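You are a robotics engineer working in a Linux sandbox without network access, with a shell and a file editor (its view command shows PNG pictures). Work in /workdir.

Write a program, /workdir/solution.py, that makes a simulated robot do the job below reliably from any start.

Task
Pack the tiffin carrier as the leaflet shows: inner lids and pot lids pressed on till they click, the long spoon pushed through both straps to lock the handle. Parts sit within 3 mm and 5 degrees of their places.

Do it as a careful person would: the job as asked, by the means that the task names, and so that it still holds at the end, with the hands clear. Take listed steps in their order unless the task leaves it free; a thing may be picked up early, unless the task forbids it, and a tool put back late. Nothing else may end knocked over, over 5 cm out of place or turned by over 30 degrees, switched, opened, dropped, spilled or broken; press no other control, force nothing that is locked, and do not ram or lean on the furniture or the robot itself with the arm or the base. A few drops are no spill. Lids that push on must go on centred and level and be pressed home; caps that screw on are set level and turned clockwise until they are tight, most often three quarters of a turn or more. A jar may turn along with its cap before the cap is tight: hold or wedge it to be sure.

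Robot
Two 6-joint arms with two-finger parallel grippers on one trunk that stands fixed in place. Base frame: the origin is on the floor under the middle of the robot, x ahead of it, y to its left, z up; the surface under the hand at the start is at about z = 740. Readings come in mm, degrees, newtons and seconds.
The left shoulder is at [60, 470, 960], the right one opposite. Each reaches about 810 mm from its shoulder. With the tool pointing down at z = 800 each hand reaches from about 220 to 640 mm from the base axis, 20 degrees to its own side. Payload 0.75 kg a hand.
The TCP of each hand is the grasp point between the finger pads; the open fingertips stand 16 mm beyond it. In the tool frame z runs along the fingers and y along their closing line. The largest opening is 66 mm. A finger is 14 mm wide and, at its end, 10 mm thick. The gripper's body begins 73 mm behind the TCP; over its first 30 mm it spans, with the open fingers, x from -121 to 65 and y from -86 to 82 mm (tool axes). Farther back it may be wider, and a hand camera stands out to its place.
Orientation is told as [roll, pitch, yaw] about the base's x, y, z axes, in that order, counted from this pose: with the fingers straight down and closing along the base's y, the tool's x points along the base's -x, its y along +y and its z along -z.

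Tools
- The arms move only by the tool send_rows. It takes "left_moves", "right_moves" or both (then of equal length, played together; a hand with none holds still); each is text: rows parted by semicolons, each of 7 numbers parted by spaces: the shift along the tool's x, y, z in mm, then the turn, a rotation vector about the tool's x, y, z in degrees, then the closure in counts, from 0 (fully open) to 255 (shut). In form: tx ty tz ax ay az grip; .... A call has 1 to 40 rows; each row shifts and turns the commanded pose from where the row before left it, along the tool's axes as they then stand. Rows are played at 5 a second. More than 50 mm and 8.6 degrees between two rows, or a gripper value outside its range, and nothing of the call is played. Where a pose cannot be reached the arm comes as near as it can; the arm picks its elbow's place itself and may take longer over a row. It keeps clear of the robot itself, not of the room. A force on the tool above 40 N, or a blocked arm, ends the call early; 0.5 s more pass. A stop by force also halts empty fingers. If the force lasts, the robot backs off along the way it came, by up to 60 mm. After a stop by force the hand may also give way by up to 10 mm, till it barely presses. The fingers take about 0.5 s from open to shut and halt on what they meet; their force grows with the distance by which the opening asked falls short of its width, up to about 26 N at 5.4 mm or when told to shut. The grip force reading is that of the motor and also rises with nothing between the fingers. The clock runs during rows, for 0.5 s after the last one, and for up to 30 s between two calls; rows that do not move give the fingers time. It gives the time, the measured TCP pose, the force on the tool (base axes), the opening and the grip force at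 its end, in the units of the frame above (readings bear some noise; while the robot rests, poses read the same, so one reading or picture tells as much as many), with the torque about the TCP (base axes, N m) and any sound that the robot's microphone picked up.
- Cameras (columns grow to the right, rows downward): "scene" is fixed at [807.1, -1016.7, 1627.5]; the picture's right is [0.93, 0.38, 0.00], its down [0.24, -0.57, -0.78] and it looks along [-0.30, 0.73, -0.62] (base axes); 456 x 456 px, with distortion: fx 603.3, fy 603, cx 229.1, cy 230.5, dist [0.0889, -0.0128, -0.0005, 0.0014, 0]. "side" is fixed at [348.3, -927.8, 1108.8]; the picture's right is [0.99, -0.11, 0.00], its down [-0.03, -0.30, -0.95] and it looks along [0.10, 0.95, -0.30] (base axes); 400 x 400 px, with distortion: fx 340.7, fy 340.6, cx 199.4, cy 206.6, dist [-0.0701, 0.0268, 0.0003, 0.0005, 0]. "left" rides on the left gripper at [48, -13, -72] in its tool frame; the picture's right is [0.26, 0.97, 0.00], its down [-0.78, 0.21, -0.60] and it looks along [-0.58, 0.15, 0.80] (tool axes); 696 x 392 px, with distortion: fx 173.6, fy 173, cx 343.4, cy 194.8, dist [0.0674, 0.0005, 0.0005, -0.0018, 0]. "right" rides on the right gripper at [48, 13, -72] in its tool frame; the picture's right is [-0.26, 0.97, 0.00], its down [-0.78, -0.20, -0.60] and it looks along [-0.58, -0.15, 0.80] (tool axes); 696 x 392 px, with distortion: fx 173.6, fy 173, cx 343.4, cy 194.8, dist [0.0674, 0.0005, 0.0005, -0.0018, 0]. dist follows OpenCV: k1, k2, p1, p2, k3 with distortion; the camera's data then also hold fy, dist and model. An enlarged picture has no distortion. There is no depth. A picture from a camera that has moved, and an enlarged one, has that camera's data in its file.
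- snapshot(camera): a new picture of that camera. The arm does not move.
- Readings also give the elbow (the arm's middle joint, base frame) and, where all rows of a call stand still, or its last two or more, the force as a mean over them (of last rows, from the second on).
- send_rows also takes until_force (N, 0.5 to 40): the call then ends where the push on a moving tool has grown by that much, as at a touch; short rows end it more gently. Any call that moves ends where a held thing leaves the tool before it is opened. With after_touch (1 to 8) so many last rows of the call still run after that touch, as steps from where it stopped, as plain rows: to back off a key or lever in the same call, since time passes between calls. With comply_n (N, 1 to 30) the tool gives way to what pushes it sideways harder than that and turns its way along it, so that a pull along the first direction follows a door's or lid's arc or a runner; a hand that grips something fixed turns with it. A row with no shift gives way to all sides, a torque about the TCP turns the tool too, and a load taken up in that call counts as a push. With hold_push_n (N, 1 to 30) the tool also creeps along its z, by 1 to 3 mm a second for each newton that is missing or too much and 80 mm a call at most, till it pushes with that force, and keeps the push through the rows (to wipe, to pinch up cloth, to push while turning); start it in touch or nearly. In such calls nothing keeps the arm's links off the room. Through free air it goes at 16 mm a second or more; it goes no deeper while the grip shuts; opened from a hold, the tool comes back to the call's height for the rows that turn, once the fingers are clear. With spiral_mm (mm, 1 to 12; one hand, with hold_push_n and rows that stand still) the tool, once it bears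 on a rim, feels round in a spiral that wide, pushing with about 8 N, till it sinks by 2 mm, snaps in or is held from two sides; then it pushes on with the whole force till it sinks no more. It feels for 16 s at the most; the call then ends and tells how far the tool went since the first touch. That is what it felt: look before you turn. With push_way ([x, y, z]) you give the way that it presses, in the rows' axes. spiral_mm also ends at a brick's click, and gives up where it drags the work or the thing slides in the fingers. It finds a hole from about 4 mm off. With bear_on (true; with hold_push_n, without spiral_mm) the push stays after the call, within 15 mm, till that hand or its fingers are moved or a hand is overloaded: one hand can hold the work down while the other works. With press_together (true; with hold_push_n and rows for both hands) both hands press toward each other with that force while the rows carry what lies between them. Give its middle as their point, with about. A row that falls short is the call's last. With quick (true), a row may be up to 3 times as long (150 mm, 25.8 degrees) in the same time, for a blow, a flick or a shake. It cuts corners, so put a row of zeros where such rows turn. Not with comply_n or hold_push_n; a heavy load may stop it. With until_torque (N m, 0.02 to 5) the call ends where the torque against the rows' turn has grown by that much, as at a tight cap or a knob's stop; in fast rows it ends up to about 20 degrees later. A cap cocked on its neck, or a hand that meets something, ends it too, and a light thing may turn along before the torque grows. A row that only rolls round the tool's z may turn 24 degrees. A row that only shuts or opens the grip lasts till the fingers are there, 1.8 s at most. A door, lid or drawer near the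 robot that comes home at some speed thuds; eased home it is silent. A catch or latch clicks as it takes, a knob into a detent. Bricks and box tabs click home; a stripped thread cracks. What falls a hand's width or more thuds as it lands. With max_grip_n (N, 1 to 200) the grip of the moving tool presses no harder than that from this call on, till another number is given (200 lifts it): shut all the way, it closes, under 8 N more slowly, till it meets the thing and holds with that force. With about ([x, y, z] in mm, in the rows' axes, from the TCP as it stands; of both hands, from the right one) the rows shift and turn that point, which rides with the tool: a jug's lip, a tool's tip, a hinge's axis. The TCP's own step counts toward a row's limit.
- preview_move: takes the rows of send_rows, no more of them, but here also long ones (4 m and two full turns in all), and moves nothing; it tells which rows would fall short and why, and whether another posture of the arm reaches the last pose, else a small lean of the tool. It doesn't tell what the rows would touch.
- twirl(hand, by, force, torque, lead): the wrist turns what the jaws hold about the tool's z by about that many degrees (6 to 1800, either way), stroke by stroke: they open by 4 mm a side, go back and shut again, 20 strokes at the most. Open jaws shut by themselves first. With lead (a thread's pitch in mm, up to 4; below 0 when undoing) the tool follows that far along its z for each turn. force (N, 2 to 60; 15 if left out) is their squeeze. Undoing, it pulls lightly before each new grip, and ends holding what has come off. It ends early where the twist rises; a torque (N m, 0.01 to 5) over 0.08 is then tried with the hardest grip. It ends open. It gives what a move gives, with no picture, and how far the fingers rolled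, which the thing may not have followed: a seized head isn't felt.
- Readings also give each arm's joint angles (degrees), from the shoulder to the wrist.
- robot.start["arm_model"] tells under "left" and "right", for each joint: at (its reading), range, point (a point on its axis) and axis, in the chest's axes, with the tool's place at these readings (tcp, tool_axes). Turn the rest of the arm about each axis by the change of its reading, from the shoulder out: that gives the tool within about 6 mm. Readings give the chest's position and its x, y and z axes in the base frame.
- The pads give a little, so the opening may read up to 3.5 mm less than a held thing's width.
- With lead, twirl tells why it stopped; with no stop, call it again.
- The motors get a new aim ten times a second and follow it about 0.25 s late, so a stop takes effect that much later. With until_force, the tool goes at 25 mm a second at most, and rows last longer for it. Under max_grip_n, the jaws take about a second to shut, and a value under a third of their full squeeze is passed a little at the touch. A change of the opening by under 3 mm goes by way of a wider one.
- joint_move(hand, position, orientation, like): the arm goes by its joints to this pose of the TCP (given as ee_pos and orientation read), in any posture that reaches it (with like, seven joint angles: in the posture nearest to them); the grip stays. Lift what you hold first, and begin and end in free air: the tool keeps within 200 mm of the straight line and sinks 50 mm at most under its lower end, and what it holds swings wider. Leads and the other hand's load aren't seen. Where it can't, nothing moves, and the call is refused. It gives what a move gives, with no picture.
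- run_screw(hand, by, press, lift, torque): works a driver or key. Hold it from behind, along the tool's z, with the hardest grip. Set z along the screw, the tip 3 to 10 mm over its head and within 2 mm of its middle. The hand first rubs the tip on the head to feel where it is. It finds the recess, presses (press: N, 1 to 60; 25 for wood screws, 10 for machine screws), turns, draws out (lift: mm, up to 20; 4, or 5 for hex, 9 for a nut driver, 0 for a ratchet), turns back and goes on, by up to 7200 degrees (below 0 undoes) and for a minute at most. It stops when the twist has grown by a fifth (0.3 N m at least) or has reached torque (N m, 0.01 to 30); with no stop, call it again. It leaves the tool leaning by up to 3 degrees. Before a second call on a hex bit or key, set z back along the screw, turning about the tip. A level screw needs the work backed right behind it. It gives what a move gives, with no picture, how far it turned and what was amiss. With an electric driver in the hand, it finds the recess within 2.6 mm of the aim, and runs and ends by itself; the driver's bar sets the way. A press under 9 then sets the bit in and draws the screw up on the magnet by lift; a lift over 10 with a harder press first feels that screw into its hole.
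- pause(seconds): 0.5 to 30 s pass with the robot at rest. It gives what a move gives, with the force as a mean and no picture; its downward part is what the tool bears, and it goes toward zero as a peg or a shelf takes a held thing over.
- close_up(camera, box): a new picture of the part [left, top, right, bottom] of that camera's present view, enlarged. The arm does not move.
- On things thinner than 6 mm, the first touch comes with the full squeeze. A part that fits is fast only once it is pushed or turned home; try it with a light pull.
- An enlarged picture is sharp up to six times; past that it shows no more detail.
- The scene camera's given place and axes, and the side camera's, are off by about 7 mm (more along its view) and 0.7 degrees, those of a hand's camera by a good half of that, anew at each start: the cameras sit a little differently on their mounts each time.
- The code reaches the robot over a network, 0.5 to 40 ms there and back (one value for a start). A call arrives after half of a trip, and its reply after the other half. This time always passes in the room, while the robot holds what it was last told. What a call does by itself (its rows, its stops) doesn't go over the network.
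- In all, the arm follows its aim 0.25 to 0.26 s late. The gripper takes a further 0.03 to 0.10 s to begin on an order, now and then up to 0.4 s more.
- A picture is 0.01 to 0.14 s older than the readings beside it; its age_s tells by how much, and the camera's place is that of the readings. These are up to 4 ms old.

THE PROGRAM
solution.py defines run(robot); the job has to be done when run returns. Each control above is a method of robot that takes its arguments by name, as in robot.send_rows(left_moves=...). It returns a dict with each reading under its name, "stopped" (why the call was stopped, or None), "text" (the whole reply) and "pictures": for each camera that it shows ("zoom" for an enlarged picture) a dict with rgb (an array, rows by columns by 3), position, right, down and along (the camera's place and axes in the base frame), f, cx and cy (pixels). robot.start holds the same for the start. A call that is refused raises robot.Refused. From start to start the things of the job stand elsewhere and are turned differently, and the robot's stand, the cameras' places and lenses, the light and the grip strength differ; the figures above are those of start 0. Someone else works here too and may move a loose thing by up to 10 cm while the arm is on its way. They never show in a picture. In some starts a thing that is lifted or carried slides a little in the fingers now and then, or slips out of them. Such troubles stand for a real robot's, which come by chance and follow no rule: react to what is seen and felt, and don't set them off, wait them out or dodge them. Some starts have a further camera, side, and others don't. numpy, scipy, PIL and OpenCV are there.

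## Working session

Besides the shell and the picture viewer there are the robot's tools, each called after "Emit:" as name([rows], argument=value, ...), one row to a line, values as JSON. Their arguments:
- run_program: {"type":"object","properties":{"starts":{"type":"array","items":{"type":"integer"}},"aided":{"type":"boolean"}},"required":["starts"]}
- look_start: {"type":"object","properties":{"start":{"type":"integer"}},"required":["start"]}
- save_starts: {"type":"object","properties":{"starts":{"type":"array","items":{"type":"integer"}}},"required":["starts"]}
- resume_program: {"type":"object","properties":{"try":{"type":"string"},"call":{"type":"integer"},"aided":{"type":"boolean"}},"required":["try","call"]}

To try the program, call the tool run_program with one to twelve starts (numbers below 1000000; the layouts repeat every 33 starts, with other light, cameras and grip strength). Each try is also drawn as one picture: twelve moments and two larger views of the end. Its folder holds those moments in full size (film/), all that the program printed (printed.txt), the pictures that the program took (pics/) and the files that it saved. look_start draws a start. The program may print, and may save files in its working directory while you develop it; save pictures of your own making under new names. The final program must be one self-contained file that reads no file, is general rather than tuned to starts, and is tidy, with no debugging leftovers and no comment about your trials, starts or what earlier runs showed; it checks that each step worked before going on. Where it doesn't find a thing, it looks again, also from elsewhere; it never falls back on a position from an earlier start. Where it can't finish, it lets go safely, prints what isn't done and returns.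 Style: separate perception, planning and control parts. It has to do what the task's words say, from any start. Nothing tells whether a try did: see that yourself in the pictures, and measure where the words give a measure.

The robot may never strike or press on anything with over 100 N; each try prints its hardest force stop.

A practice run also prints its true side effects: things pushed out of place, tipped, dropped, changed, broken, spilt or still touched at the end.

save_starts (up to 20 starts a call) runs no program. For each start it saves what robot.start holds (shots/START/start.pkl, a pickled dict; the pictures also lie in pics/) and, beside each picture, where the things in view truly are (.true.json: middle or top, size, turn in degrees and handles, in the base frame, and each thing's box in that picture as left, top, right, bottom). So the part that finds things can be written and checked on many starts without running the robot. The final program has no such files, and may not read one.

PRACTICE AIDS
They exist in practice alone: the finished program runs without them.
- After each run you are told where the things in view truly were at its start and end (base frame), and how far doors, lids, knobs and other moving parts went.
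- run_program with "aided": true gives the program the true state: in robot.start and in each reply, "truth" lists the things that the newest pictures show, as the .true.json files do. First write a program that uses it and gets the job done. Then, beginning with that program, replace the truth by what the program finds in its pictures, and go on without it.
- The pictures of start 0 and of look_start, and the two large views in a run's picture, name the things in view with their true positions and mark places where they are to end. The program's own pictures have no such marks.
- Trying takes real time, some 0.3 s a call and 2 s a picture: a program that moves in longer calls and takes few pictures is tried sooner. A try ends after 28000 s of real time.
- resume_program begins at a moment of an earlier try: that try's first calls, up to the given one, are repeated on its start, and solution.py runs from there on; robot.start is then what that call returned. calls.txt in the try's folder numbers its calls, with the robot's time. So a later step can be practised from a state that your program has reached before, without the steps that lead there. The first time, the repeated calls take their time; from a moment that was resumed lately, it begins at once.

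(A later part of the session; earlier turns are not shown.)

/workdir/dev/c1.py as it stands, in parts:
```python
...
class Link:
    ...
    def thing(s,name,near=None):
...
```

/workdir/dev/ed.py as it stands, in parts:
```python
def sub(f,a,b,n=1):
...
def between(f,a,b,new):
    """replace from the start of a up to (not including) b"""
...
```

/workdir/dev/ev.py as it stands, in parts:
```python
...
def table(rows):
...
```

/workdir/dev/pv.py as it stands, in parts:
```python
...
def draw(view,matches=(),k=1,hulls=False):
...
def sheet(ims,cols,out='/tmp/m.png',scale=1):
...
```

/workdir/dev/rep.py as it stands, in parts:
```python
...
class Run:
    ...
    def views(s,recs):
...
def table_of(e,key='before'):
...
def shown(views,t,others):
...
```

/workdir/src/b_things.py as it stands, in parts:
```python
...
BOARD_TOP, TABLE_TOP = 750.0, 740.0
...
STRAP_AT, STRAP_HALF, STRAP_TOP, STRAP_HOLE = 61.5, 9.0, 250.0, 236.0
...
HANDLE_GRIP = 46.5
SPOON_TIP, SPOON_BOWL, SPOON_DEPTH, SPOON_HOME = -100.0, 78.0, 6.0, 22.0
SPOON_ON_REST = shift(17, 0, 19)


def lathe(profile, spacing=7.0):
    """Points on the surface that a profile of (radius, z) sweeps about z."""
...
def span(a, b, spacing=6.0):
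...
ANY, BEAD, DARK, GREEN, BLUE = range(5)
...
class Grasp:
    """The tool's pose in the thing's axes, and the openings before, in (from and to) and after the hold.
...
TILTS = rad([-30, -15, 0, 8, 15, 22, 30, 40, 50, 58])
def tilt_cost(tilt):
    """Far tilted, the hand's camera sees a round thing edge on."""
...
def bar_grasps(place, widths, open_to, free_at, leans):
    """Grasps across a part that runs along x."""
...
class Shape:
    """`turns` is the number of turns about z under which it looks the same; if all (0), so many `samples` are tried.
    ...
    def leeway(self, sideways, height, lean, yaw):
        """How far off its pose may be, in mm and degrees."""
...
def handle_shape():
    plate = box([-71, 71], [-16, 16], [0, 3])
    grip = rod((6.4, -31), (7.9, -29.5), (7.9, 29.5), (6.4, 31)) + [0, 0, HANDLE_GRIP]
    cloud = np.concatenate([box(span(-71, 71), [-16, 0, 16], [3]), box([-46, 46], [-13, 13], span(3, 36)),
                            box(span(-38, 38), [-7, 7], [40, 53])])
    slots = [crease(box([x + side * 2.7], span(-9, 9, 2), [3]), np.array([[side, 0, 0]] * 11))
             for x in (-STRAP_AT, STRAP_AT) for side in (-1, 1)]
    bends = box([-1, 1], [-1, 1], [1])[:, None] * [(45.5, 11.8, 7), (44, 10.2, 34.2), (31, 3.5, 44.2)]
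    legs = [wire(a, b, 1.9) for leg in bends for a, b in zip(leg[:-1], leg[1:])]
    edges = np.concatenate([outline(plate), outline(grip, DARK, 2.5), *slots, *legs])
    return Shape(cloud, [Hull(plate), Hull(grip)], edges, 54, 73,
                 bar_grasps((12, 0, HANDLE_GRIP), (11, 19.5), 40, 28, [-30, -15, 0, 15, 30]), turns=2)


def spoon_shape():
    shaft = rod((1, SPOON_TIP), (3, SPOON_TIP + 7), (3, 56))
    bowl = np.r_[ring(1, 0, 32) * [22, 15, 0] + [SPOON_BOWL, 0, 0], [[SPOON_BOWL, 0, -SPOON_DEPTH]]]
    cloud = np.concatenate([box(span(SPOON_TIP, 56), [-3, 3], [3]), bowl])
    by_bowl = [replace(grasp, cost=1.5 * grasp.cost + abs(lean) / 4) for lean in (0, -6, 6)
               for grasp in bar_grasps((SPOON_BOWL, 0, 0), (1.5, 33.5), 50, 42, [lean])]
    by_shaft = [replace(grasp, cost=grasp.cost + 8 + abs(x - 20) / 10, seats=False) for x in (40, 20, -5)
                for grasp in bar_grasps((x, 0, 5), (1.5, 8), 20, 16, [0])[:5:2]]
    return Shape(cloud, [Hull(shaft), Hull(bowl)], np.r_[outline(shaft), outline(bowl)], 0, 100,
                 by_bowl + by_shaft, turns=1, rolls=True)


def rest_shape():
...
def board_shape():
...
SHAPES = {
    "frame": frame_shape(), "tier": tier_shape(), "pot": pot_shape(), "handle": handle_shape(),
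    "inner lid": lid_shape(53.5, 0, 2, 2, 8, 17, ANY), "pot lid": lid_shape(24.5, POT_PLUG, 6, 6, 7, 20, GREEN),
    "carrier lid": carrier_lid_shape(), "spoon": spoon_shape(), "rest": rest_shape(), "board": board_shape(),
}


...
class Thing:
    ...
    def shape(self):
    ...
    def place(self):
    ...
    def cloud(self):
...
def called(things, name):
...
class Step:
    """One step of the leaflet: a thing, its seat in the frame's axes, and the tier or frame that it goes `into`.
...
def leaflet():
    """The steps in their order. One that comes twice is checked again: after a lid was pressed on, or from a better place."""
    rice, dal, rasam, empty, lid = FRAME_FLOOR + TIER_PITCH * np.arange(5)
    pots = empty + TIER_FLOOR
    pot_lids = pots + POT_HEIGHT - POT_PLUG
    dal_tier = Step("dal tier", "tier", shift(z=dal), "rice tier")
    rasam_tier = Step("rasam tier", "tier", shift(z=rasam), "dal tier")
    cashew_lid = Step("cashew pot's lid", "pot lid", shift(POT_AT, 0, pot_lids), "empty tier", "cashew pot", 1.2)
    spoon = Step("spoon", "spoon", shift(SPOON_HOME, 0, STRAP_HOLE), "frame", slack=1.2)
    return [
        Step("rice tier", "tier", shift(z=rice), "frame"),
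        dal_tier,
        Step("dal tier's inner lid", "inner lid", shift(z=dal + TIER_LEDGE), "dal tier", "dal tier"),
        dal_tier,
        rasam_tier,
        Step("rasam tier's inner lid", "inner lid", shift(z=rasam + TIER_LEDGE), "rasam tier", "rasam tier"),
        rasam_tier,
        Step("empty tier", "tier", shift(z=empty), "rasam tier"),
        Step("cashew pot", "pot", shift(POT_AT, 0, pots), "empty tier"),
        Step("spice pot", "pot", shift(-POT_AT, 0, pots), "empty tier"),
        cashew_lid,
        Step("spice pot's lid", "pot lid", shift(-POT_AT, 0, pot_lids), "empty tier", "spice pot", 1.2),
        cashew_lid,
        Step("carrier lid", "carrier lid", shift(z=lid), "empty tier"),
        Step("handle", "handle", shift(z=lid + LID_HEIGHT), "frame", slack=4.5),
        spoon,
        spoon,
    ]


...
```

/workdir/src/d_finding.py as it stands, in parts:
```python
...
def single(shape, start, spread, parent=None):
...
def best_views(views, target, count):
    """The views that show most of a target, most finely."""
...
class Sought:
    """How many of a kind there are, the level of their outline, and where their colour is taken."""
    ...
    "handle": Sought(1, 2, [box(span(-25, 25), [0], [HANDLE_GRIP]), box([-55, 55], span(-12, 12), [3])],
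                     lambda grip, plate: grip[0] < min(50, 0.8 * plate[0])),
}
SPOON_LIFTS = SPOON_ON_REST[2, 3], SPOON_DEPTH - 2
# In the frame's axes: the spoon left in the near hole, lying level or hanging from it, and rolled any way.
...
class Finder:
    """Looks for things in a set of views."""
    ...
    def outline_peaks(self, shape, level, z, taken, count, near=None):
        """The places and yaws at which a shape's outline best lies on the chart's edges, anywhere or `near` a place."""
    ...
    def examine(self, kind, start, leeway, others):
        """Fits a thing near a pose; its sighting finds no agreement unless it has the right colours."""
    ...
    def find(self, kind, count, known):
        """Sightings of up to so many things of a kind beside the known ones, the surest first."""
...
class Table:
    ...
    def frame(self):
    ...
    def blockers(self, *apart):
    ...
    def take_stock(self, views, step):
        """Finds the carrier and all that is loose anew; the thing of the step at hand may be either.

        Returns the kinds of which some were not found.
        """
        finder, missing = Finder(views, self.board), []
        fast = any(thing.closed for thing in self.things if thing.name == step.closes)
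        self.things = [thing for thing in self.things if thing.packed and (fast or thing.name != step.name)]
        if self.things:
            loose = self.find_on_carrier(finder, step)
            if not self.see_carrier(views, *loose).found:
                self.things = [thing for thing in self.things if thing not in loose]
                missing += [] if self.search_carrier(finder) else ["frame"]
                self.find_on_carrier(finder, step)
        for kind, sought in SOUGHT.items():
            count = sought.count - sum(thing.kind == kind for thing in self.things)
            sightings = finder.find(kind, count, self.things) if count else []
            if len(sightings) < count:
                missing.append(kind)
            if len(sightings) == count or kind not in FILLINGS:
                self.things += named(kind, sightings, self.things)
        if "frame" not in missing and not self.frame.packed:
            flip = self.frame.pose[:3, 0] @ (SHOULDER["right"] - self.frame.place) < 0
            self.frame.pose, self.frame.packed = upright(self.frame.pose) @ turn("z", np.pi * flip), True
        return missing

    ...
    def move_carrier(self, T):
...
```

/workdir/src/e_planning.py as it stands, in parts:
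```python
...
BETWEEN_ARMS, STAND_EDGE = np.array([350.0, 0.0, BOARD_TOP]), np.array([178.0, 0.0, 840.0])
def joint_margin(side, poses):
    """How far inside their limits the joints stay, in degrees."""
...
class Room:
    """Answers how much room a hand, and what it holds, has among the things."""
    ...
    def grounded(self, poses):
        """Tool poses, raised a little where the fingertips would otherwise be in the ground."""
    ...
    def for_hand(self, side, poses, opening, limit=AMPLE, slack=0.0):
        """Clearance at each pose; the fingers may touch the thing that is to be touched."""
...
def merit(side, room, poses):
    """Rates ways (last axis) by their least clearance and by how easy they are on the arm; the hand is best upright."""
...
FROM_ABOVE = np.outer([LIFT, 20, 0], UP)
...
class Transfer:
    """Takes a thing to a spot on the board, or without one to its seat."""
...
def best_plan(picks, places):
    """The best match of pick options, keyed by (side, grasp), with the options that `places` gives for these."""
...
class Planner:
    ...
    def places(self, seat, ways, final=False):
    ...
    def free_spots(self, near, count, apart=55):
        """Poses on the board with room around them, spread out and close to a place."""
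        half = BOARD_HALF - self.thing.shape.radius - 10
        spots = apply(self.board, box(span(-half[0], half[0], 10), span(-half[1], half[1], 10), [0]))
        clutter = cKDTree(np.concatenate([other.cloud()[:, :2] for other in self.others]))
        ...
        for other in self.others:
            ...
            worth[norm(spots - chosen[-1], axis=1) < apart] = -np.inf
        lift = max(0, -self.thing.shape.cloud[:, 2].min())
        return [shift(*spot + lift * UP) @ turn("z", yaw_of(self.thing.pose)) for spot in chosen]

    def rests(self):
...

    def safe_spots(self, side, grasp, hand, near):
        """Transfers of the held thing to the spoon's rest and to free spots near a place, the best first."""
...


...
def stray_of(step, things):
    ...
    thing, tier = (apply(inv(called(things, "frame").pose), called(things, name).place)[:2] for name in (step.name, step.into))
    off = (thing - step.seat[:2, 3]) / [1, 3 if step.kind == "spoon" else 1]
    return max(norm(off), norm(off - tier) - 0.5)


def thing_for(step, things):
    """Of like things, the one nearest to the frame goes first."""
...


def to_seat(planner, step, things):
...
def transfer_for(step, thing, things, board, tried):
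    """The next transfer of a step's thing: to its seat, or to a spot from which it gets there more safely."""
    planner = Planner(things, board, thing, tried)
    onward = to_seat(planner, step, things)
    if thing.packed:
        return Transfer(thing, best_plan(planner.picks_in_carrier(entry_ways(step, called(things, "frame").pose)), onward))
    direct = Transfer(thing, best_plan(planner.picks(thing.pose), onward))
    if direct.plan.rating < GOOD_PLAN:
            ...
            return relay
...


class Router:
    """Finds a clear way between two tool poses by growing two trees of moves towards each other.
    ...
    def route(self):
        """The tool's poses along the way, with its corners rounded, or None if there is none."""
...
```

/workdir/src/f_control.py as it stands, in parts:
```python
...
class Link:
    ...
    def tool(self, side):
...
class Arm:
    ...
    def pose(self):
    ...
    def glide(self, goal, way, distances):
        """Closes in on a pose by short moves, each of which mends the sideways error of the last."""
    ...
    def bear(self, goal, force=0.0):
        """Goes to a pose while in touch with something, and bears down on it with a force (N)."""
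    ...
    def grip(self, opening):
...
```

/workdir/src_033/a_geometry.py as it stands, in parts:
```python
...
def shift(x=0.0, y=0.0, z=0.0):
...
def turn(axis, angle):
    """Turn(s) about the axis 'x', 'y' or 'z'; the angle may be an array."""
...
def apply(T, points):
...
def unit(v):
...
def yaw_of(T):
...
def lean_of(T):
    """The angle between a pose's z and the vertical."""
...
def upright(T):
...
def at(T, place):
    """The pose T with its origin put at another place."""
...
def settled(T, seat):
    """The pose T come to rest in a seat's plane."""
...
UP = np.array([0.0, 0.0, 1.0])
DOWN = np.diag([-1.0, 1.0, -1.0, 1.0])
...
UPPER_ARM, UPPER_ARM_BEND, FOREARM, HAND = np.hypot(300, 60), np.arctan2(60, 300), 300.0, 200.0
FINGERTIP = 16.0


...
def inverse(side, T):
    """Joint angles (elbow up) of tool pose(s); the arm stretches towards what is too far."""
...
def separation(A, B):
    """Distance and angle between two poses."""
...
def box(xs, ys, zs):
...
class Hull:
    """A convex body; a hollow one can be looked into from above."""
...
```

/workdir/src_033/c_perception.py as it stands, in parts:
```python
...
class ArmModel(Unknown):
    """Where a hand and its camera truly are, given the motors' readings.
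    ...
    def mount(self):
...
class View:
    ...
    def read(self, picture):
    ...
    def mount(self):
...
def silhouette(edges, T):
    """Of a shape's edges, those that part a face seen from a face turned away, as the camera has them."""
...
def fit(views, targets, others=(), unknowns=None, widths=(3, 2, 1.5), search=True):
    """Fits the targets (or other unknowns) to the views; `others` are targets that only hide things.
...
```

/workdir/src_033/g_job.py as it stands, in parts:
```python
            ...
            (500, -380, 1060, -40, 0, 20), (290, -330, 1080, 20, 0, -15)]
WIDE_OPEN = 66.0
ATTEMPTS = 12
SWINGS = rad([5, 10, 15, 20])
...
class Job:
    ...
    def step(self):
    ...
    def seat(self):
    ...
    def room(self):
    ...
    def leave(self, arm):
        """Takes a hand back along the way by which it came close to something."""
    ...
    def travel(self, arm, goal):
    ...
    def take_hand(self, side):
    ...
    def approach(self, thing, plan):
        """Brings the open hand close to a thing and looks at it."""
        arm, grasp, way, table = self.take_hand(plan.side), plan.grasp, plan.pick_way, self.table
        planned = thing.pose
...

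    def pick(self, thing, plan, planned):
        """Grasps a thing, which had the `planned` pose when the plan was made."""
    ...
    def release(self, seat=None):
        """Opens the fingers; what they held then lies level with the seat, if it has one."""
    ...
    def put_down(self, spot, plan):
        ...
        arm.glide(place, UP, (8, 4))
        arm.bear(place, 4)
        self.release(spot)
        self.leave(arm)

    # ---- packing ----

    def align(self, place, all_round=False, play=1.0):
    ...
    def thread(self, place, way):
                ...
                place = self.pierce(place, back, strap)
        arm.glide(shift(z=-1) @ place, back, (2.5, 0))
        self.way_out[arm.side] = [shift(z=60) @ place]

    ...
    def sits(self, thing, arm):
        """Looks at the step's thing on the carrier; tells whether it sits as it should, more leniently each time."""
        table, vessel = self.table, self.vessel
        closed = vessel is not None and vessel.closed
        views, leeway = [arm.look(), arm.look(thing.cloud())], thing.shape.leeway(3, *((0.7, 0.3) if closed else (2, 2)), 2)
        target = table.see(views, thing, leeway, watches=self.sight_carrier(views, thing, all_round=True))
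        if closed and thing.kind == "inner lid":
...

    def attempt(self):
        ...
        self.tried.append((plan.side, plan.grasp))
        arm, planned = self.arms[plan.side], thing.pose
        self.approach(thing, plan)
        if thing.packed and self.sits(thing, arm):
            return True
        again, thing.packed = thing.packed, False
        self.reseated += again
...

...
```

View /tmp/m.png

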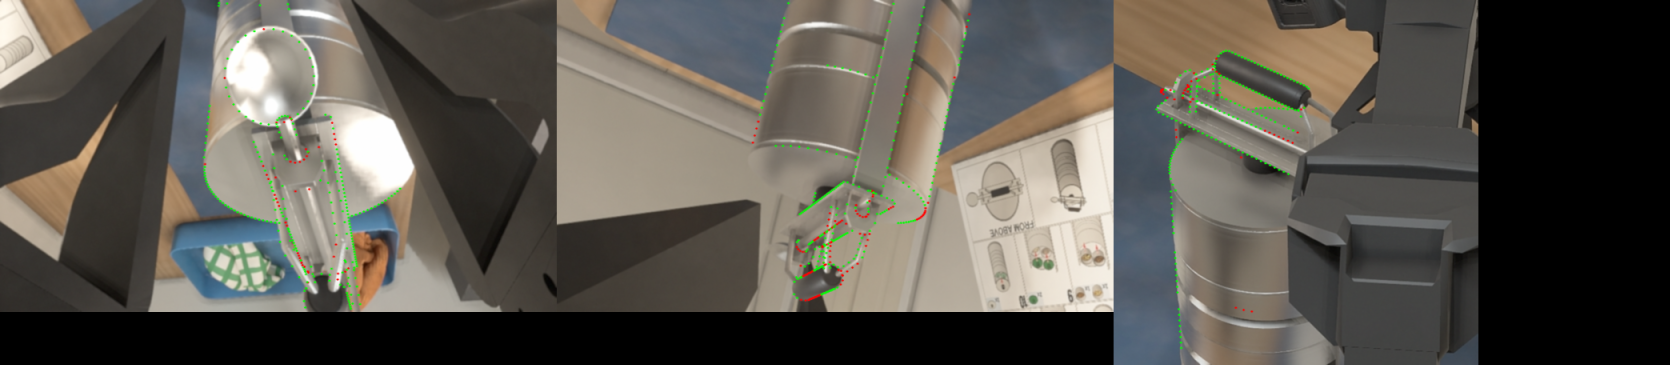

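```bash
cd /workdir; cp -r src src_035; cat > /tmp/ed1.py <<'E'
exec(open('/workdir/dev/ed.py').read())
# ---- things
sub('b','''SPOON_ON_REST = shift(17, 0, 19)
''','''SPOON_ON_REST = shift(17, 0, 19)
# The handle fallen over the edge of its plate, and tipped only so far that it drops back onto the plate.
HANDLE_FALLEN, HANDLE_TIPPED = shift(0, -16, 0.3) @ turn("x", rad([97, 20])) @ shift(y=16)
''')
sub('b','''    return Shape(cloud, [Hull(plate), Hull(grip)], edges, 54, 73,
                 bar_grasps((12, 0, HANDLE_GRIP), (11, 19.5), 40, 28, [-30, -15, 0, 15, 30]), turns=2)
''','''    when_fallen = [Grasp(shift(z=HANDLE_GRIP) @ tool(np.pi, tilt, lean) @ shift(z=-11), 28, (11, 19.5), 50, tilt_cost(tilt), False)
                   for tilt in TILTS[2:7:2] for lean in rad([80, -80])]
    return Shape(cloud, [Hull(plate), Hull(grip)], edges, 54, 73,
                 bar_grasps((12, 0, HANDLE_GRIP), (11, 19.5), 40, 28, [-30, -15, 0, 15, 30]) + when_fallen, turns=2)


def fallen_handle_shape():
    handle, T = handle_shape(), HANDLE_FALLEN
    points, normals, looks = np.split(handle.edges, [3, 9], axis=1)
    edges = np.c_[apply(T, points), (normals.reshape(-1, 3) @ T[:3, :3].T).reshape(-1, 6), looks]
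    return Shape(apply(T, handle.cloud), [Hull(apply(T, hull.corners)) for hull in handle.hulls], edges, 32, 73, turns=1)
''')
sub('b','''"rest": rest_shape(), "board": board_shape(),
''','''"rest": rest_shape(), "board": board_shape(),
    "fallen handle": fallen_handle_shape(),
''')
sub('b','''    spoon = Step("spoon", "spoon", shift(SPOON_HOME, 0, STRAP_HOLE), "frame", slack=1.2)
''','')
sub('b','''        spoon,
        spoon,
''','''        Step("spoon", "spoon", shift(SPOON_HOME, 0, STRAP_HOLE), "frame", slack=1.2),
''')
sub('b','One that comes twice is checked again: after a lid was pressed on, or from a better place.','One that comes twice is checked again, after a lid was pressed on.')
# ---- finding
sub('d','''                     lambda grip, plate: grip[0] < min(50, 0.8 * plate[0])),
''','''                     lambda grip, plate: grip[0] < min(50, 0.8 * plate[0])),
    "fallen handle": Sought(0, 10, [apply(HANDLE_FALLEN, box(span(-25, 25), [0], [HANDLE_GRIP]))], lambda grip: grip[0] < 50),
''')
sub('d','''            sightings = finder.find(kind, count, self.things) if count else []
''','''            sightings = finder.find(kind, count, self.things) if count else []
            if kind == "handle" and len(sightings) < count:
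                sightings = [replace(s, pose=s.pose @ HANDLE_FALLEN) for s in finder.find("fallen handle", 1, self.things)]
''')
# ---- planning
sub('e','''        """Poses on the board with room around them, spread out and close to a place."""''','''        """Poses on the board with room around them, spread out and close to a place; a fallen handle is left tipped."""''')
sub('e','''        lift = max(0, -self.thing.shape.cloud[:, 2].min())
        return [shift(*spot + lift * UP) @ turn("z", yaw_of(self.thing.pose)) for spot in chosen]
''','''        attitudes = [shift(z=max(0, -self.thing.shape.cloud[:, 2].min()))]
        if self.thing.kind == "handle" and lean_of(self.thing.pose) > rad(18):
            attitudes = turn("z", rad([0, 60, -60, 120, -120, 180])) @ HANDLE_TIPPED
        return [shift(*spot) @ turn("z", yaw_of(self.thing.pose)) @ attitude for spot in chosen for attitude in attitudes]
''')
sub('e','''    off = (thing - step.seat[:2, 3]) / [1, 3 if step.kind == "spoon" else 1]
''','''    off = (thing - step.seat[:2, 3]) * [1, step.kind != "spoon"]
''')
sub('e','''def thing_for(step, things):''','''def side_view(room, side, frame):
    """The tool's pose in which its camera sees the spoon's bowl and the near strap from the side, square to the shaft."""
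    aimed = DOWN @ turn("y", rad(12)) @ shift(-17, -13 if side == "right" else 13, -75)
    angles = rad(list(itertools.product((45, 30, 15, -15, -30, -45), range(0, 360, 30))))
    poses = frame @ shift(80, 0, STRAP_HOLE) @ turn("x", angles[:, 0]) @ turn("z", angles[:, 1]) @ aimed
    ratings = merit(side, room.for_hand(side, poses, WIDE_OPEN)[:, None], poses[:, None])
    return poses[np.argmax(ratings + 6 * np.abs(angles[:, 0]))]


def thing_for(step, things):''')
sub('g','WIDE_OPEN = 66.0\n','')
sub('a','FINGERTIP = 16.0\n','FINGERTIP, WIDE_OPEN = 16.0, 66.0\n')
# ---- job
sub('g','''        arm.bear(place, 4)
        self.release(spot)
        self.leave(arm)
''','''        arm.bear(place, 4)
        self.release(spot)
        if lean_of(spot) > rad(10):
            hold.thing.pose, self.way_out[arm.side] = at(upright(spot), [*spot[:2, 3], BOARD_TOP]), [arm.pose @ shift(z=-55)]
        self.leave(arm)
''')
sub('g','''        arm.glide(shift(z=-1) @ place, back, (2.5, 0))
''','''        arm.glide(shift(z=-1) @ place, back, (5, 3))
        for distance in (1.5, 0.5, 0, -0.7, -1.4, -2):
            if (arm.pose - place)[:3, 3] @ back > 0.6:
                arm.glide(shift(z=-1) @ place, back, [distance])
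''')
sub('g','''        table, vessel = self.table, self.vessel
        closed = vessel''','''        table, vessel = self.table, self.vessel
        if thing.kind == "spoon":
            self.travel(arm, side_view(self.room(), arm.side, table.frame.pose))
        closed = vessel''')
sub('g','''        arm, planned = self.arms[plan.side], thing.pose
        self.approach(thing, plan)
        if thing.packed and self.sits(thing, arm):
            return True
''','''        arm, planned, seen_from_aside = self.take_hand(plan.side), thing.pose, thing.kind == "spoon"
        if thing.packed and seen_from_aside and self.sits(thing, arm):
            return True
        self.approach(thing, plan)
        if thing.packed and not seen_from_aside and self.sits(thing, arm):
            return True
''')
sub('g','''        arm, grasp, way, table = self.take_hand(plan.side), plan''','''        arm, grasp, way, table = self.arms[plan.side], plan''')
E
python3 /tmp/ed1.py; cat > /tmp/t12.py <<'E'
exec(open('/workdir/dev/rep.py').read())
r=Run('035_start330'); print([(n,e['step']) for n,e in r.stock]); ims=[]
for n,e in r.stock[2:5]:
    t=table_of(e); views=r.views(e['views']); t0=time.time(); step=leaflet()[-2]
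    print(n,t.take_stock(views,step),'%.0fs'%(time.time()-t0)); th=called(t.things,'handle')
    F=Finder(views,t.board); print([(round(float(s),2),*map(int,p),round(deg(y))) for s,p,y in F.outline_peaks(SHAPES['fallen handle'],10,760,[x for x in t.things if x is not th],7)])
    if th:
        tg=single(th.shape,th.pose,np.zeros(6)); vs=best_views(views,tg,6); fit(vs,[tg],t.blockers(th)); print(apply(th.pose,[0,0,27]),deg(lean_of(th.pose)),deg(yaw_of(th.pose)),tg.seen,tg.agreement); ims=ims or [draw(v,shown([v],tg,t.blockers(th))) for v in vs]
        keep=t
pickle.dump((keep.board,[(x.name,x.kind,x.pose,x.packed,x.closed) for x in keep.things]),open('/tmp/fallen.pkl','wb'))
sheet(ims,3,scale=.8)
E
OMP_NUM_THREADS=1 python3 /tmp/t12.py
```

```text
[(36, 'rice tier'), (860, 'carrier lid'), (1048, 'handle'), (1082, 'handle'), (1116, 'handle'), (1150, 'handle'), (1184, 'handle'), (1218, 'handle'), (1252, 'handle'), (1286, 'handle'), (1320, 'handle')]
1048 ['handle'] 27s
[(0.3, 354, 536, 286), (0.26, 606, 580, 47), (0.26, 362, 516, 271), (0.25, 370, 80, 271), (0.25, 350, 390, 181), (0.24, 760, -338, 255), (0.24, 572, 390, 181)]
1082 ['handle'] 28s
[(0.28, 348, 534, 279), (0.25, 352, 390, 181), (0.25, 606, 582, 47), (0.24, 362, 518, 271), (0.24, 370, 82, 271), (0.23, 388, 584, 286), (0.23, 574, 390, 181)]
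1116 ['handle'] 33s
[(0.29, 346, 534, 279), (0.27, 604, 584, 47), (0.24, 574, 390, 181), (0.24, 352, 390, 181), (0.24, 664, 522, 259), (0.24, 762, -338, 255), (0.23, 366, 526, 263)]
Traceback (most recent call last):
  File "/tmp/t12.py", line 10, in <module>
    pickle.dump((keep.board,[(x.name,x.kind,x.pose,x.packed,x.closed) for x in keep.things]),open('/tmp/fallen.pkl','wb'))
                 ^^^^
NameError: name 'keep' is not defined
```

View /tmp/m.png

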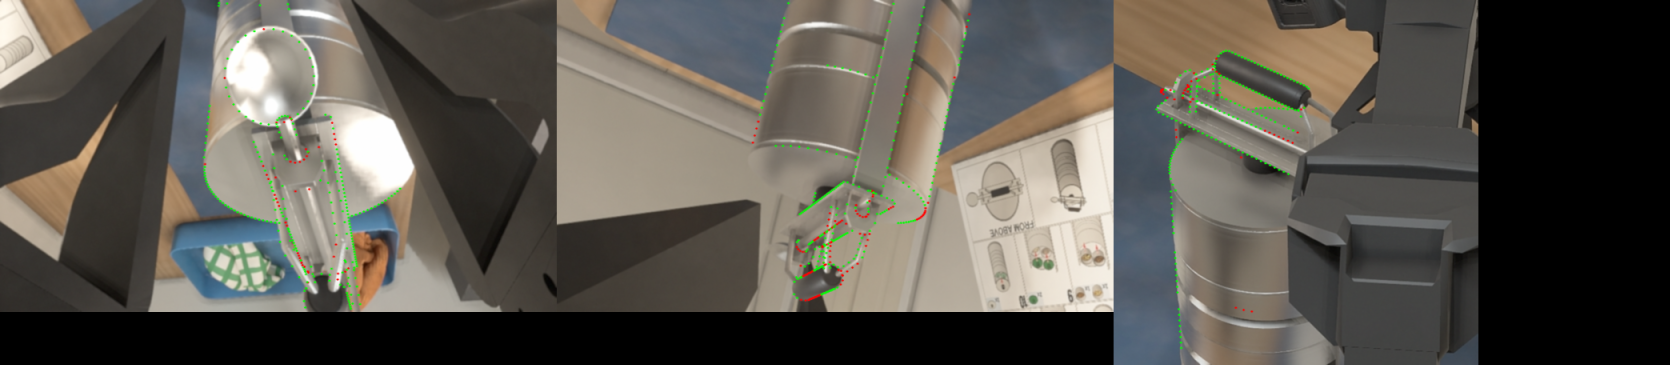

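```bash
cd /workdir; cat > /tmp/t13.py <<'E'
exec(open('/workdir/dev/rep.py').read())
r=Run('035_start330'); n,e=r.stock[2]; t=table_of(e); views=r.views(e['views']); F=Finder(views,t.board,(380,-280),(600,-60))
S=SHAPES['fallen handle']; others=[single(x.shape,x.pose,np.zeros(6)) for x in t.things if x.kind!='handle']
ims=[cv2.resize(np.clip(np.abs(F.chart.edges(z))*300,0,255).astype(np.uint8),None,fx=3,fy=3) for z in (752,760,770,781)]
cv2.imwrite('/tmp/m2.png',np.hstack(ims))
best=None
for yaw in (50,230):
    T=shift(483,-165,750)@turn('z',rad(yaw)); T=T@shift(*-apply(HANDLE_FALLEN,[0,0,27])*[1,1,0])
    s=F.examine('fallen handle',T,S.leeway(3,1,1,3),others); print(yaw,s.agreement,s.colours,s.pose[:3,3],deg(yaw_of(s.pose)))
    if best is None or s.agreement>best.agreement: best=s
tg=single(S,best.pose,np.zeros(6)); vs=best_views(views,tg,6)
rows=silhouette(S.edges,shift(z=-1e4)); print(np.unique((rows[:,2]+1e4).round(),return_counts=True))
sheet([draw(v,shown([v],tg,others)) for v in vs],3,scale=.8)
a=cv2.imread('/tmp/m.png'); b=cv2.imread('/tmp/m2.png'); w=max(a.shape[1],b.shape[1]); cv2.imwrite('/tmp/m.png',np.vstack([np.pad(x,((0,0),(0,w-x.shape[1]),(0,0))) for x in (a,b)]))
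E
OMP_NUM_THREADS=1 python3 /tmp/t13.py
```

```text
50 0.702365308804205 [array([25.1,  0.6,  1.9,  2.9], dtype=float32)] [ 450.7 -140.9  750.6] 48.575911898032444
230 0.3784326858673811 [array([40.8, -0.1, -1.3,  3.2], dtype=float32)] [ 516.  -195.4  749.4] -130.67835731397633
(array([ 0.,  2.,  3.,  4.,  5.,  6.,  7.,  9., 10., 11., 12., 13., 14., 15., 16., 17., 18., 19., 20., 21., 22., 23., 24., 25., 26., 27., 30., 32.]), array([41, 12, 18,  8,  4,  2,  8,  6, 30, 28,  6,  2,  8,  4, 10,  6,  6,  6,  4,  6,  4, 12,  6,  8,  8,  4,  2, 43]))
```

View /tmp/m.png

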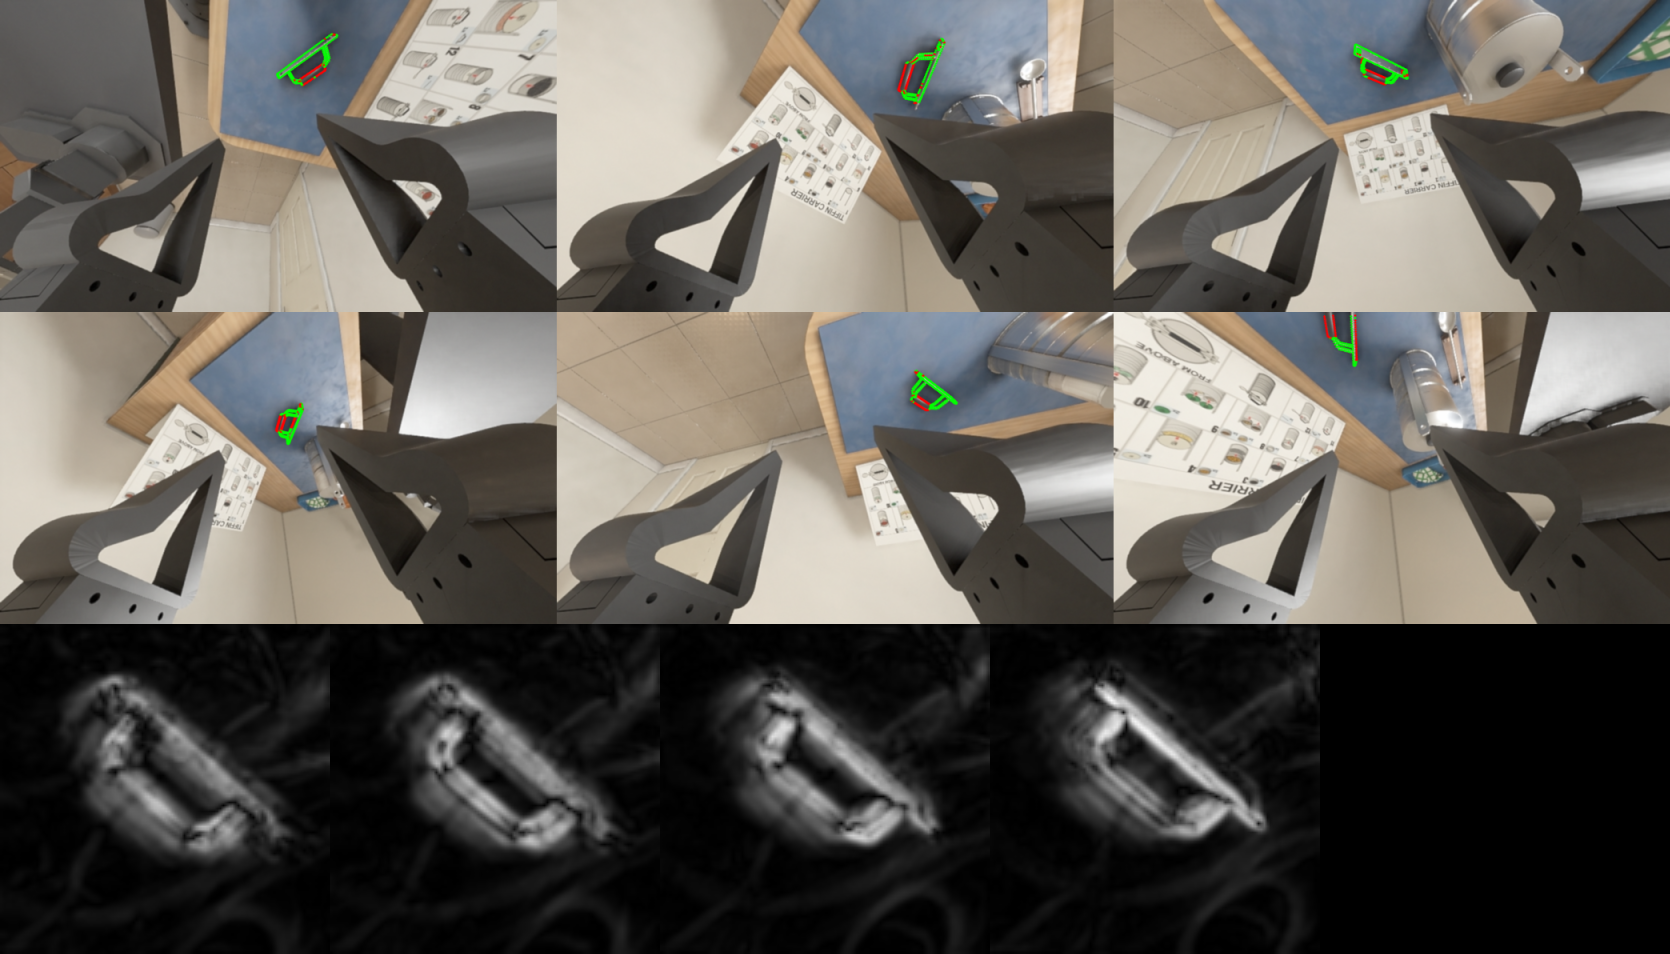

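```bash
cd /workdir; cat > /tmp/ed1.py <<'E'
exec(open('/workdir/dev/ed.py').read())
between('b','    when_fallen = [','def spoon_shape','''    return Shape(cloud, [Hull(plate), Hull(grip)], edges, 54, 73,
                 bar_grasps((12, 0, HANDLE_GRIP), (11, 19.5), 40, 28, [-30, -15, 0, 15, 30]), turns=2)


def fallen_handle_shape():
    """The handle on its side. It is grasped with the hand leaning away from the plate, and its grip is no darker than its shadow."""
    handle, T = handle_shape(), HANDLE_FALLEN
    normals = (handle.edges[:, 3:9].reshape(-1, 3) @ T[:3, :3].T).reshape(-1, 6)
    edges = np.c_[apply(T, handle.edges[:, :3]), normals, np.full(len(normals), ANY)]
    grasps = [Grasp(at(tool(heading, tilt, rad(17) * np.cos(heading)), apply(T, [0, 0, HANDLE_GRIP])) @ shift(z=-11),
                    28, (11, 19.5), 50, tilt_cost(tilt), seats=False) for tilt in TILTS[2:7:2] for heading in (0, np.pi)]
    return Shape(apply(T, handle.cloud), [Hull(apply(T, hull.corners)) for hull in handle.hulls], edges, 32, 73, grasps, turns=1)


''')
sub('b','''HANDLE_FALLEN, HANDLE_TIPPED = shift(0, -16, 0.3) @ turn("x", rad([97, 20])) @ shift(y=16)''','''HANDLE_FALLEN = shift(0, 24, 0.3) @ turn("x", rad(97)) @ shift(y=16)
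HANDLE_TIPPED = shift(y=-16) @ turn("x", rad(20)) @ shift(y=16)''')
sub('d','"fallen handle": Sought(0, 10,','"fallen handle": Sought(0, 26,')
between('d','            if kind == "handle" and len(sightings) < count:','            if len(sightings) < count:','')
sub('d','''        if "frame" not in missing and not self.frame.packed:''','''        for sighting in finder.find("fallen handle", 1, self.things) if "handle" in missing else ():
            self.things.append(Thing("handle", "fallen handle", sighting.pose))
            missing.remove("handle")
        if "frame" not in missing and not self.frame.packed:''')
sub('e','''        if self.thing.kind == "handle" and lean_of(self.thing.pose) > rad(18):
            attitudes = turn("z", rad([0, 60, -60, 120, -120, 180])) @ HANDLE_TIPPED
''','''        if self.thing.kind == "fallen handle":
            attitudes = turn("z", rad([0, 60, -60, 120, -120, 180])) @ HANDLE_TIPPED @ inv(HANDLE_FALLEN)
''')
sub('e','''    def safe_spots(self''','''    def righting(self):
        """The best transfer that stands a fallen handle up."""
        picks, spots = self.picks(self.thing.pose), self.free_spots(self.thing.place, 3) + self.free_spots(BETWEEN_ARMS, 3)
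        return max((Transfer(self.thing, best_plan(picks, self.places(spot, [FROM_ABOVE])), spot) for spot in spots),
                   key=lambda transfer: transfer.plan.rating - separation(transfer.spot, self.thing.pose)[0] / 100)

    def safe_spots(self''')
sub('e','''    onward = to_seat(planner, step, things)
    if thing.packed:''','''    onward = to_seat(planner, step, things)
    if thing.kind == "fallen handle":
        return planner.righting()
    if thing.packed:''')
between('g','        if lean_of(spot) > rad(10):','        self.leave(arm)','''        if hold.thing.kind == "fallen handle":
            hold.thing.kind, hold.thing.pose = "handle", hold.thing.pose @ HANDLE_FALLEN @ inv(HANDLE_TIPPED)
            self.way_out[arm.side] = [arm.pose @ shift(z=-55)]
''')
E
python3 /tmp/ed1.py; cat > /tmp/t13.py <<'E'
exec(open('/workdir/dev/rep.py').read())
r=Run('035_start330'); S=SHAPES['fallen handle']
def peaks(F,level,band,z,taken,count=30):
    rows = silhouette(S.edges, shift(z=-1e4)); rows = rows[np.abs(rows[:, 2] + 1e4-level) < band]
    points, normals = rows[:, :2], unit(rows[:, 4:2:-1] * [1, -1]); yaws=np.arange(0,2*np.pi,5/73)
    scores=np.array([F.on_edges(z)(points @ R.T, (normals @ R.T @ [1, 1j])**2 / len(points)) for R in turn("z", yaws)[:, :2, :2]])
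    score=scores.max(0); ps=[]
    for thing in taken: score[norm(F.chart.grid - thing.place[:2], axis=2) < 0.8 * thing.shape.cloud[:, 1].max()] = 0
    for _ in range(count):
        cell = np.unravel_index(score.argmax(), score.shape); ps.append((score[cell], F.chart.grid[cell], yaws[scores[(slice(None), *cell)].argmax()]))
        score[norm(F.chart.grid - F.chart.grid[cell], axis=2) < 20] = 0
    return ps
true=apply(shift(450.7,-140.9,750)@turn('z',rad(48.6)),[0,-40,0])[:2]; print(true)
for n,e in r.stock[2:4]:
    t=table_of(e); views=r.views(e['views']); F=Finder(views,t.board); known=[x for x in t.things if x.kind!='handle']
    for level,band,z in ((26,7,776),(26,7,769),(22,12,772),(20,14,768),(20,21,768),(26,17,776),(22,9,772),(16,12,766)):
        ps=peaks(F,level,band,z,known); i=[j for j,p in enumerate(ps) if norm(p[1]-true)<14]
        print(level,band,z,*(('#%d %.2f/%.2f'%(i[0],ps[i[0]][0],ps[i[0]==0][0]),ps[i[0]][1]-true,round(deg(ps[i[0]][2]))) if i else ['-']),flush=True)
E
OMP_NUM_THREADS=1 python3 /tmp/t13.py
```

```text
[ 480.7 -167.4]
26 7 776 #0 0.33/0.21 [-0.7  1.4] 47
26 7 769 #0 0.29/0.24 [-0.7  1.4] 47
22 12 772 #1 0.20/0.23 [-2.7  1.4] 47
20 14 768 #6 0.18/0.23 [-2.7  1.4] 51
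20 21 768 #0 0.23/0.22 [-0.7  1.4] 47
26 17 776 #3 0.20/0.23 [-6.7 -0.6] 51
22 9 772 -
16 12 766 -
26 7 776 #0 0.33/0.20 [-2.7  1.4] 51
26 7 769 #0 0.28/0.23 [-0.7  1.4] 51
22 12 772 #1 0.20/0.21 [-2.7  1.4] 47
20 14 768 #3 0.19/0.22 [-2.7 -0.6] 51
20 21 768 #0 0.23/0.21 [-0.7 -0.6] 47
26 17 776 #1 0.22/0.24 [-6.7 -0.6] 51
22 9 772 -
16 12 766 -
```

```bash
cd /workdir; cat > /tmp/ed1.py <<'E'
exec(open('/workdir/dev/ed.py').read())
sub('g','''            hold.thing.kind, hold.thing.pose = "handle", hold.thing.pose @ HANDLE_FALLEN @ inv(HANDLE_TIPPED)
''','''            hold.thing.kind, hold.thing.pose = "handle", settled(hold.pose @ HANDLE_FALLEN @ inv(HANDLE_TIPPED), self.table.board)
''')
E
python3 /tmp/ed1.py; cat > /tmp/t12.py <<'E'
exec(open('/workdir/dev/rep.py').read())
r=Run('035_start330'); n,e=r.stock[2]; t=table_of(e); views=r.views(e['views']); step=leaflet()[-2]
print(n,t.take_stock(views,step)); th=called(t.things,'handle'); print(th.kind,th.place,deg(yaw_of(th.pose)))
P0=th.pose; rng=np.random.default_rng(1)
for k in range(16):
    if k: th.pose=shift(rng.uniform(330,590),rng.uniform(-350,-120),750)@turn('z',rng.uniform(-3.2,3.2))
    t0=time.time(); tr=transfer_for(step,th,t.things,t.board,[]); p=tr.plan
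    s=''
    if p.side:
        load=(th.shape,inv(p.grasp.pose)); room=Room(t.things,t.board,held=th)
        ro=Router(room,p.side,shift(z=38)@p.pick,shift(*p.place_way[0])@p.place,15,load).route()
        s=(deg(inverse(p.side,p.pick)),deg(inverse(p.side,p.place)),'raise %.1f'%(room.grounded(p.pick[None])[0]-p.pick)[2,3],None if ro is None else (len(ro),round(joint_margin(p.side,ro).min())))
    print(th.place[:2],round(deg(yaw_of(th.pose))),p.side,round(p.rating),tr.spot[:2,3],round(deg(yaw_of(tr.spot))),s,'%.0fs'%(time.time()-t0),flush=True)
E
cat > /tmp/t14.py <<'E'
exec(open('/workdir/dev/rep.py').read())
r=Run('035_start338'); t=table_of(r.round[-1][1],'after')
for x,y,yaw in [(415,-80,-90),(415,20,-90),(415,120,-90),(465,-80,-90),(465,120,-90),(465,20,-98),(420,20,178),(465,70,178),(420,-80,-135)]:
    t.move_carrier(shift(x,y,750)@turn('z',rad(yaw))); room=Room([a for a in t.things if a.packed],t.board)
    for side in ('right','left'):
        T=side_view(room,side,t.frame.pose); m=ArmModel(side,r.stock[0][1]['views'][0 if side=='left' else -1]['told']); cam=T@m.mount()
        b=apply(inv(cam),apply(t.frame.pose,[80,0,236]))
        print(x,y,yaw,side,'cam',(inv(t.frame.pose)@cam)[:3,3],'q',deg(inverse(side,T)),'room',room.for_hand(side,T[None],66,40),'px',b[:2]/b[2]*173)
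E
export OMP_NUM_THREADS=1; python3 /tmp/t12.py > /tmp/o1 2>&1 & python3 /tmp/t14.py; wait; cat /tmp/o1
```

```text
415 -80 -90 right cam [  81.1 -103.8  344.4] q [ 53.5   2.1  94.  -28.7  65.8  61.3] room [25.] px [ 10.5 -85.5]
415 -80 -90 left cam [  82.9 -105.8  341.3] q [-75.9  61.6  11.3  47.9 103.6  22.5] room [-99.] px [ -9.  -84.5]
415 20 -90 right cam [  81.1 -103.8  344.4] q [ 61.1  18.8  70.9 -29.6  74.9  65. ] room [25.] px [ 10.5 -85.5]
415 20 -90 left cam [  78.3 -107.2  339.9] q [-76.9  35.1  63.9  56.5  68.2 119.3] room [29.] px [ -9.  -84.5]
415 120 -90 right cam [  78.9 -108.4  339.8] q [ 77.6  39.5  56.5 -57.5  76.3 -91.6] room [36.] px [ 10.5 -85.5]
415 120 -90 left cam [  80.3 -103.5  343.6] q [-62.2  22.8  64.8  29.6  77.4 -65. ] room [18.] px [ -9.  -84.5]
465 -80 -90 right cam [  81.1 -103.8  344.4] q [ 47.8   8.1  86.2 -26.5  64.7  54.8] room [25.] px [ 10.5 -85.5]
465 -80 -90 left cam [  82.9 -105.8  341.3] q [-72.2  61.9  11.3  47.3 100.7  24.8] room [-99.] px [ -9.  -84.5]
465 120 -90 right cam [  80.7 -108.5  339.8] q [  70.9   33.9   66.1  -56.3   62.8 -122.1] room [39.] px [ 10.5 -85.5]
465 120 -90 left cam [  81.1 -107.4  339.6] q [-69.7  32.9  66.   56.7  74.3  64.6] room [40.] px [ -9.  -84.5]
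465 20 -98 right cam [  78.9 -108.4  339.8] q [ 70.9  27.9  76.7 -59.4  72.9 -83.4] room [36.] px [ 10.5 -85.5]
465 20 -98 left cam [  79.7 -107.6  339.5] q [-73.1  38.5  58.3  56.8  65.4  98.1] room [38.] px [ -9.  -84.5]
420 20 178 right cam [ 78.9 103.8 344.4] q [ 51.1  20.   69.2  21.2  65.  -41.5] room [18.] px [ 10.5 -85.5]
420 20 178 left cam [  80.3 -103.5  343.6] q [-46.4  14.2  77.8 -25.3  65.8  51.6] room [18.] px [ -9.  -84.5]
465 70 178 right cam [ 79.3 108.5 339.8] q [41.7 22.9 84.4 59.4 50.5 70.2] room [29.] px [ 10.5 -85.5]
465 70 178 left cam [  80.3 -103.5  343.6] q [-37.4  14.2  77.8 -28.2  69.9  60.2] room [18.] px [ -9.  -84.5]
420 -80 -135 right cam [ 81.1 108.4 339.8] q [ 18.4  28.9  74.9  50.5 103.5  63.3] room [38.] px [ 10.5 -85.5]
420 -80 -135 left cam [  81.1 -107.4  339.6] q [-77.3  28.9  72.8  51.1  42.5  87.2] room [40.] px [ -9.  -84.5]
1048 []
fallen handle [ 480.7 -167.6  751.1] 48.60532400853697
[ 480.7 -167.6] 49 right 26 [ 450.5 -180.7] 169 (array([ 27.1,  52.2,  64. ,  16.1,  70.7, -27.8]), array([ 16.6,  35.9, 115.3,  98.6,  50.7, 123.3]), 'raise 0.0', (51, 10)) 1s
[ 463.1 -131.4] -130 None -99 [ 470.  -121.3] 170  0s
[ 576.6 -278.3] -28 right 26 [ 563.5 -300.6] 32 (array([13.7, 42.8, 83.3, 18.3, 43.8, 29.6]), array([ 39.1,  54.9,  71.6, -61.5,  77.9,  35.4]), 'raise 0.5', (14, 15)) 1s
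[ 545.2 -255.9] 18 right 26 [ 563.9 -256.8] 78 (array([ 14.5,  49.5,  69.7,  19.1,  63.2, -12.7]), array([  38.1,   39.7,  105.9, -105. ,   43.3,   51. ]), 'raise 0.5', (14, 20)) 1s
[ 337.2 -176.7] 14 right 24 [ 399.7 -157.8] 74 (array([ 35.2,  26.1, 117.4,  29.3,  33.8,  -2.9]), array([ 66.3,  38.7, 108.4, -78.5,  61.2,  52.1]), 'raise 0.5', (18, 24)) 2s
[ 415.7 -168.7] -72 right 24 [ 401.3 -157.4] -132 (array([ 45.1,  28.9, 111.6, -18.2,  25.4, -47.2]), array([ 21.2,  54. ,  73.7,  50.7,  90.1, -44.9]), 'raise 0.5', (17, 15)) 1s
[ 447.9 -319.2] -36 right 24 [ 454.2 -340.7] 24 (array([ 13.5,  24.1, 121.3,  28. ,  24.1,  24.4]), array([ 43.5,  43. ,  98.3, -57. ,  77.7,  52.7]), 'raise 0.5', (14, 19)) 1s
[ 382.9 -289.7] 92 right 24 [ 398.8 -309.2] 32 (array([ 24.1,  36.6,  96. ,   7.1,  63.4, -71.8]), array([ 53.2,  39. , 107.7, -56.3,  75.8,  58.2]), 'raise 0.5', (15, 20)) 1s
[ 402.9 -238.4] 176 right 25 [ 389.1 -229.3] -124 (array([ 42.3,  39.9,  89.2, -13.1,  63.9,  53.1]), array([ 15.7,  52.1,  77.7,  41.5,  96.4, -54.1]), 'raise 0.5', (15, 19)) 1s
[ 580.  -183.3] 15 right 24 [ 573.9 -188.7] 75 (array([21.4, 49.6, 71.1, 21.3, 44. , -4.9]), array([  40.3,   42.3,  101. , -116.2,   36.9,   60.7]), 'raise 1.9', (15, 10)) 2s
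[ 402.  -313.1] 172 right 25 [ 389.4 -297.5] -128 (array([ 34.4,  33.9, 101.3, -15. ,  57.2,  51.6]), array([  6.9,  48.8,  85.1,  37.7,  95.6, -59.4]), 'raise 0.5', (15, 19)) 1s
[ 464.2 -323.4] 45 right 25 [ 480.  -336.4] 45 (array([ 10.5,  40.2,  88.7,  15.8,  62. , -43.6]), array([ 42.8,  38. , 110. , -74.9,  63.6,  53.9]), 'raise 0.5', (6, 29)) 1s
[ 531.9 -209. ] 153 right 15 [ 521.5 -194.5] -147 (array([ 38. ,  64.3,  41.3, -20.9,  83.9,  66.7]), array([ 10.3,  55.7,  70.7,  63.3,  77.3, -43.4]), 'raise 1.9', (14, 14)) 1s
[ 340.3 -228.4] -15 right 23 [ 362.4 -311.5] -15 (array([ 31.6,  19.2, 131.3,  35.2,  20.5,  14.3]), array([ 44.1,  49.7,  82.9, -27.1, 101.9,  67.2]), 'raise 0.5', (8, 13)) 1s
[ 346.2 -202.5] 129 right 24 [ 348.4 -193.7] -111 (array([42.4, 40.8, 87.3,  1. , 68.8, 92.6]), array([ 24.4,  53. ,  75.9,  38.4,  99.4, -56. ]), 'raise 0.5', (27, 16)) 2s
[ 484.2 -290.2] 125 right 22 [ 482.4 -269.9] -175 (array([24.8, 52.8, 63.1, -2.9, 80.8, 81. ]), array([  1.7,  43.2,  97.8,  68. ,  68.8, -47.6]), 'raise 0.5', (15, 20)) 1s
```

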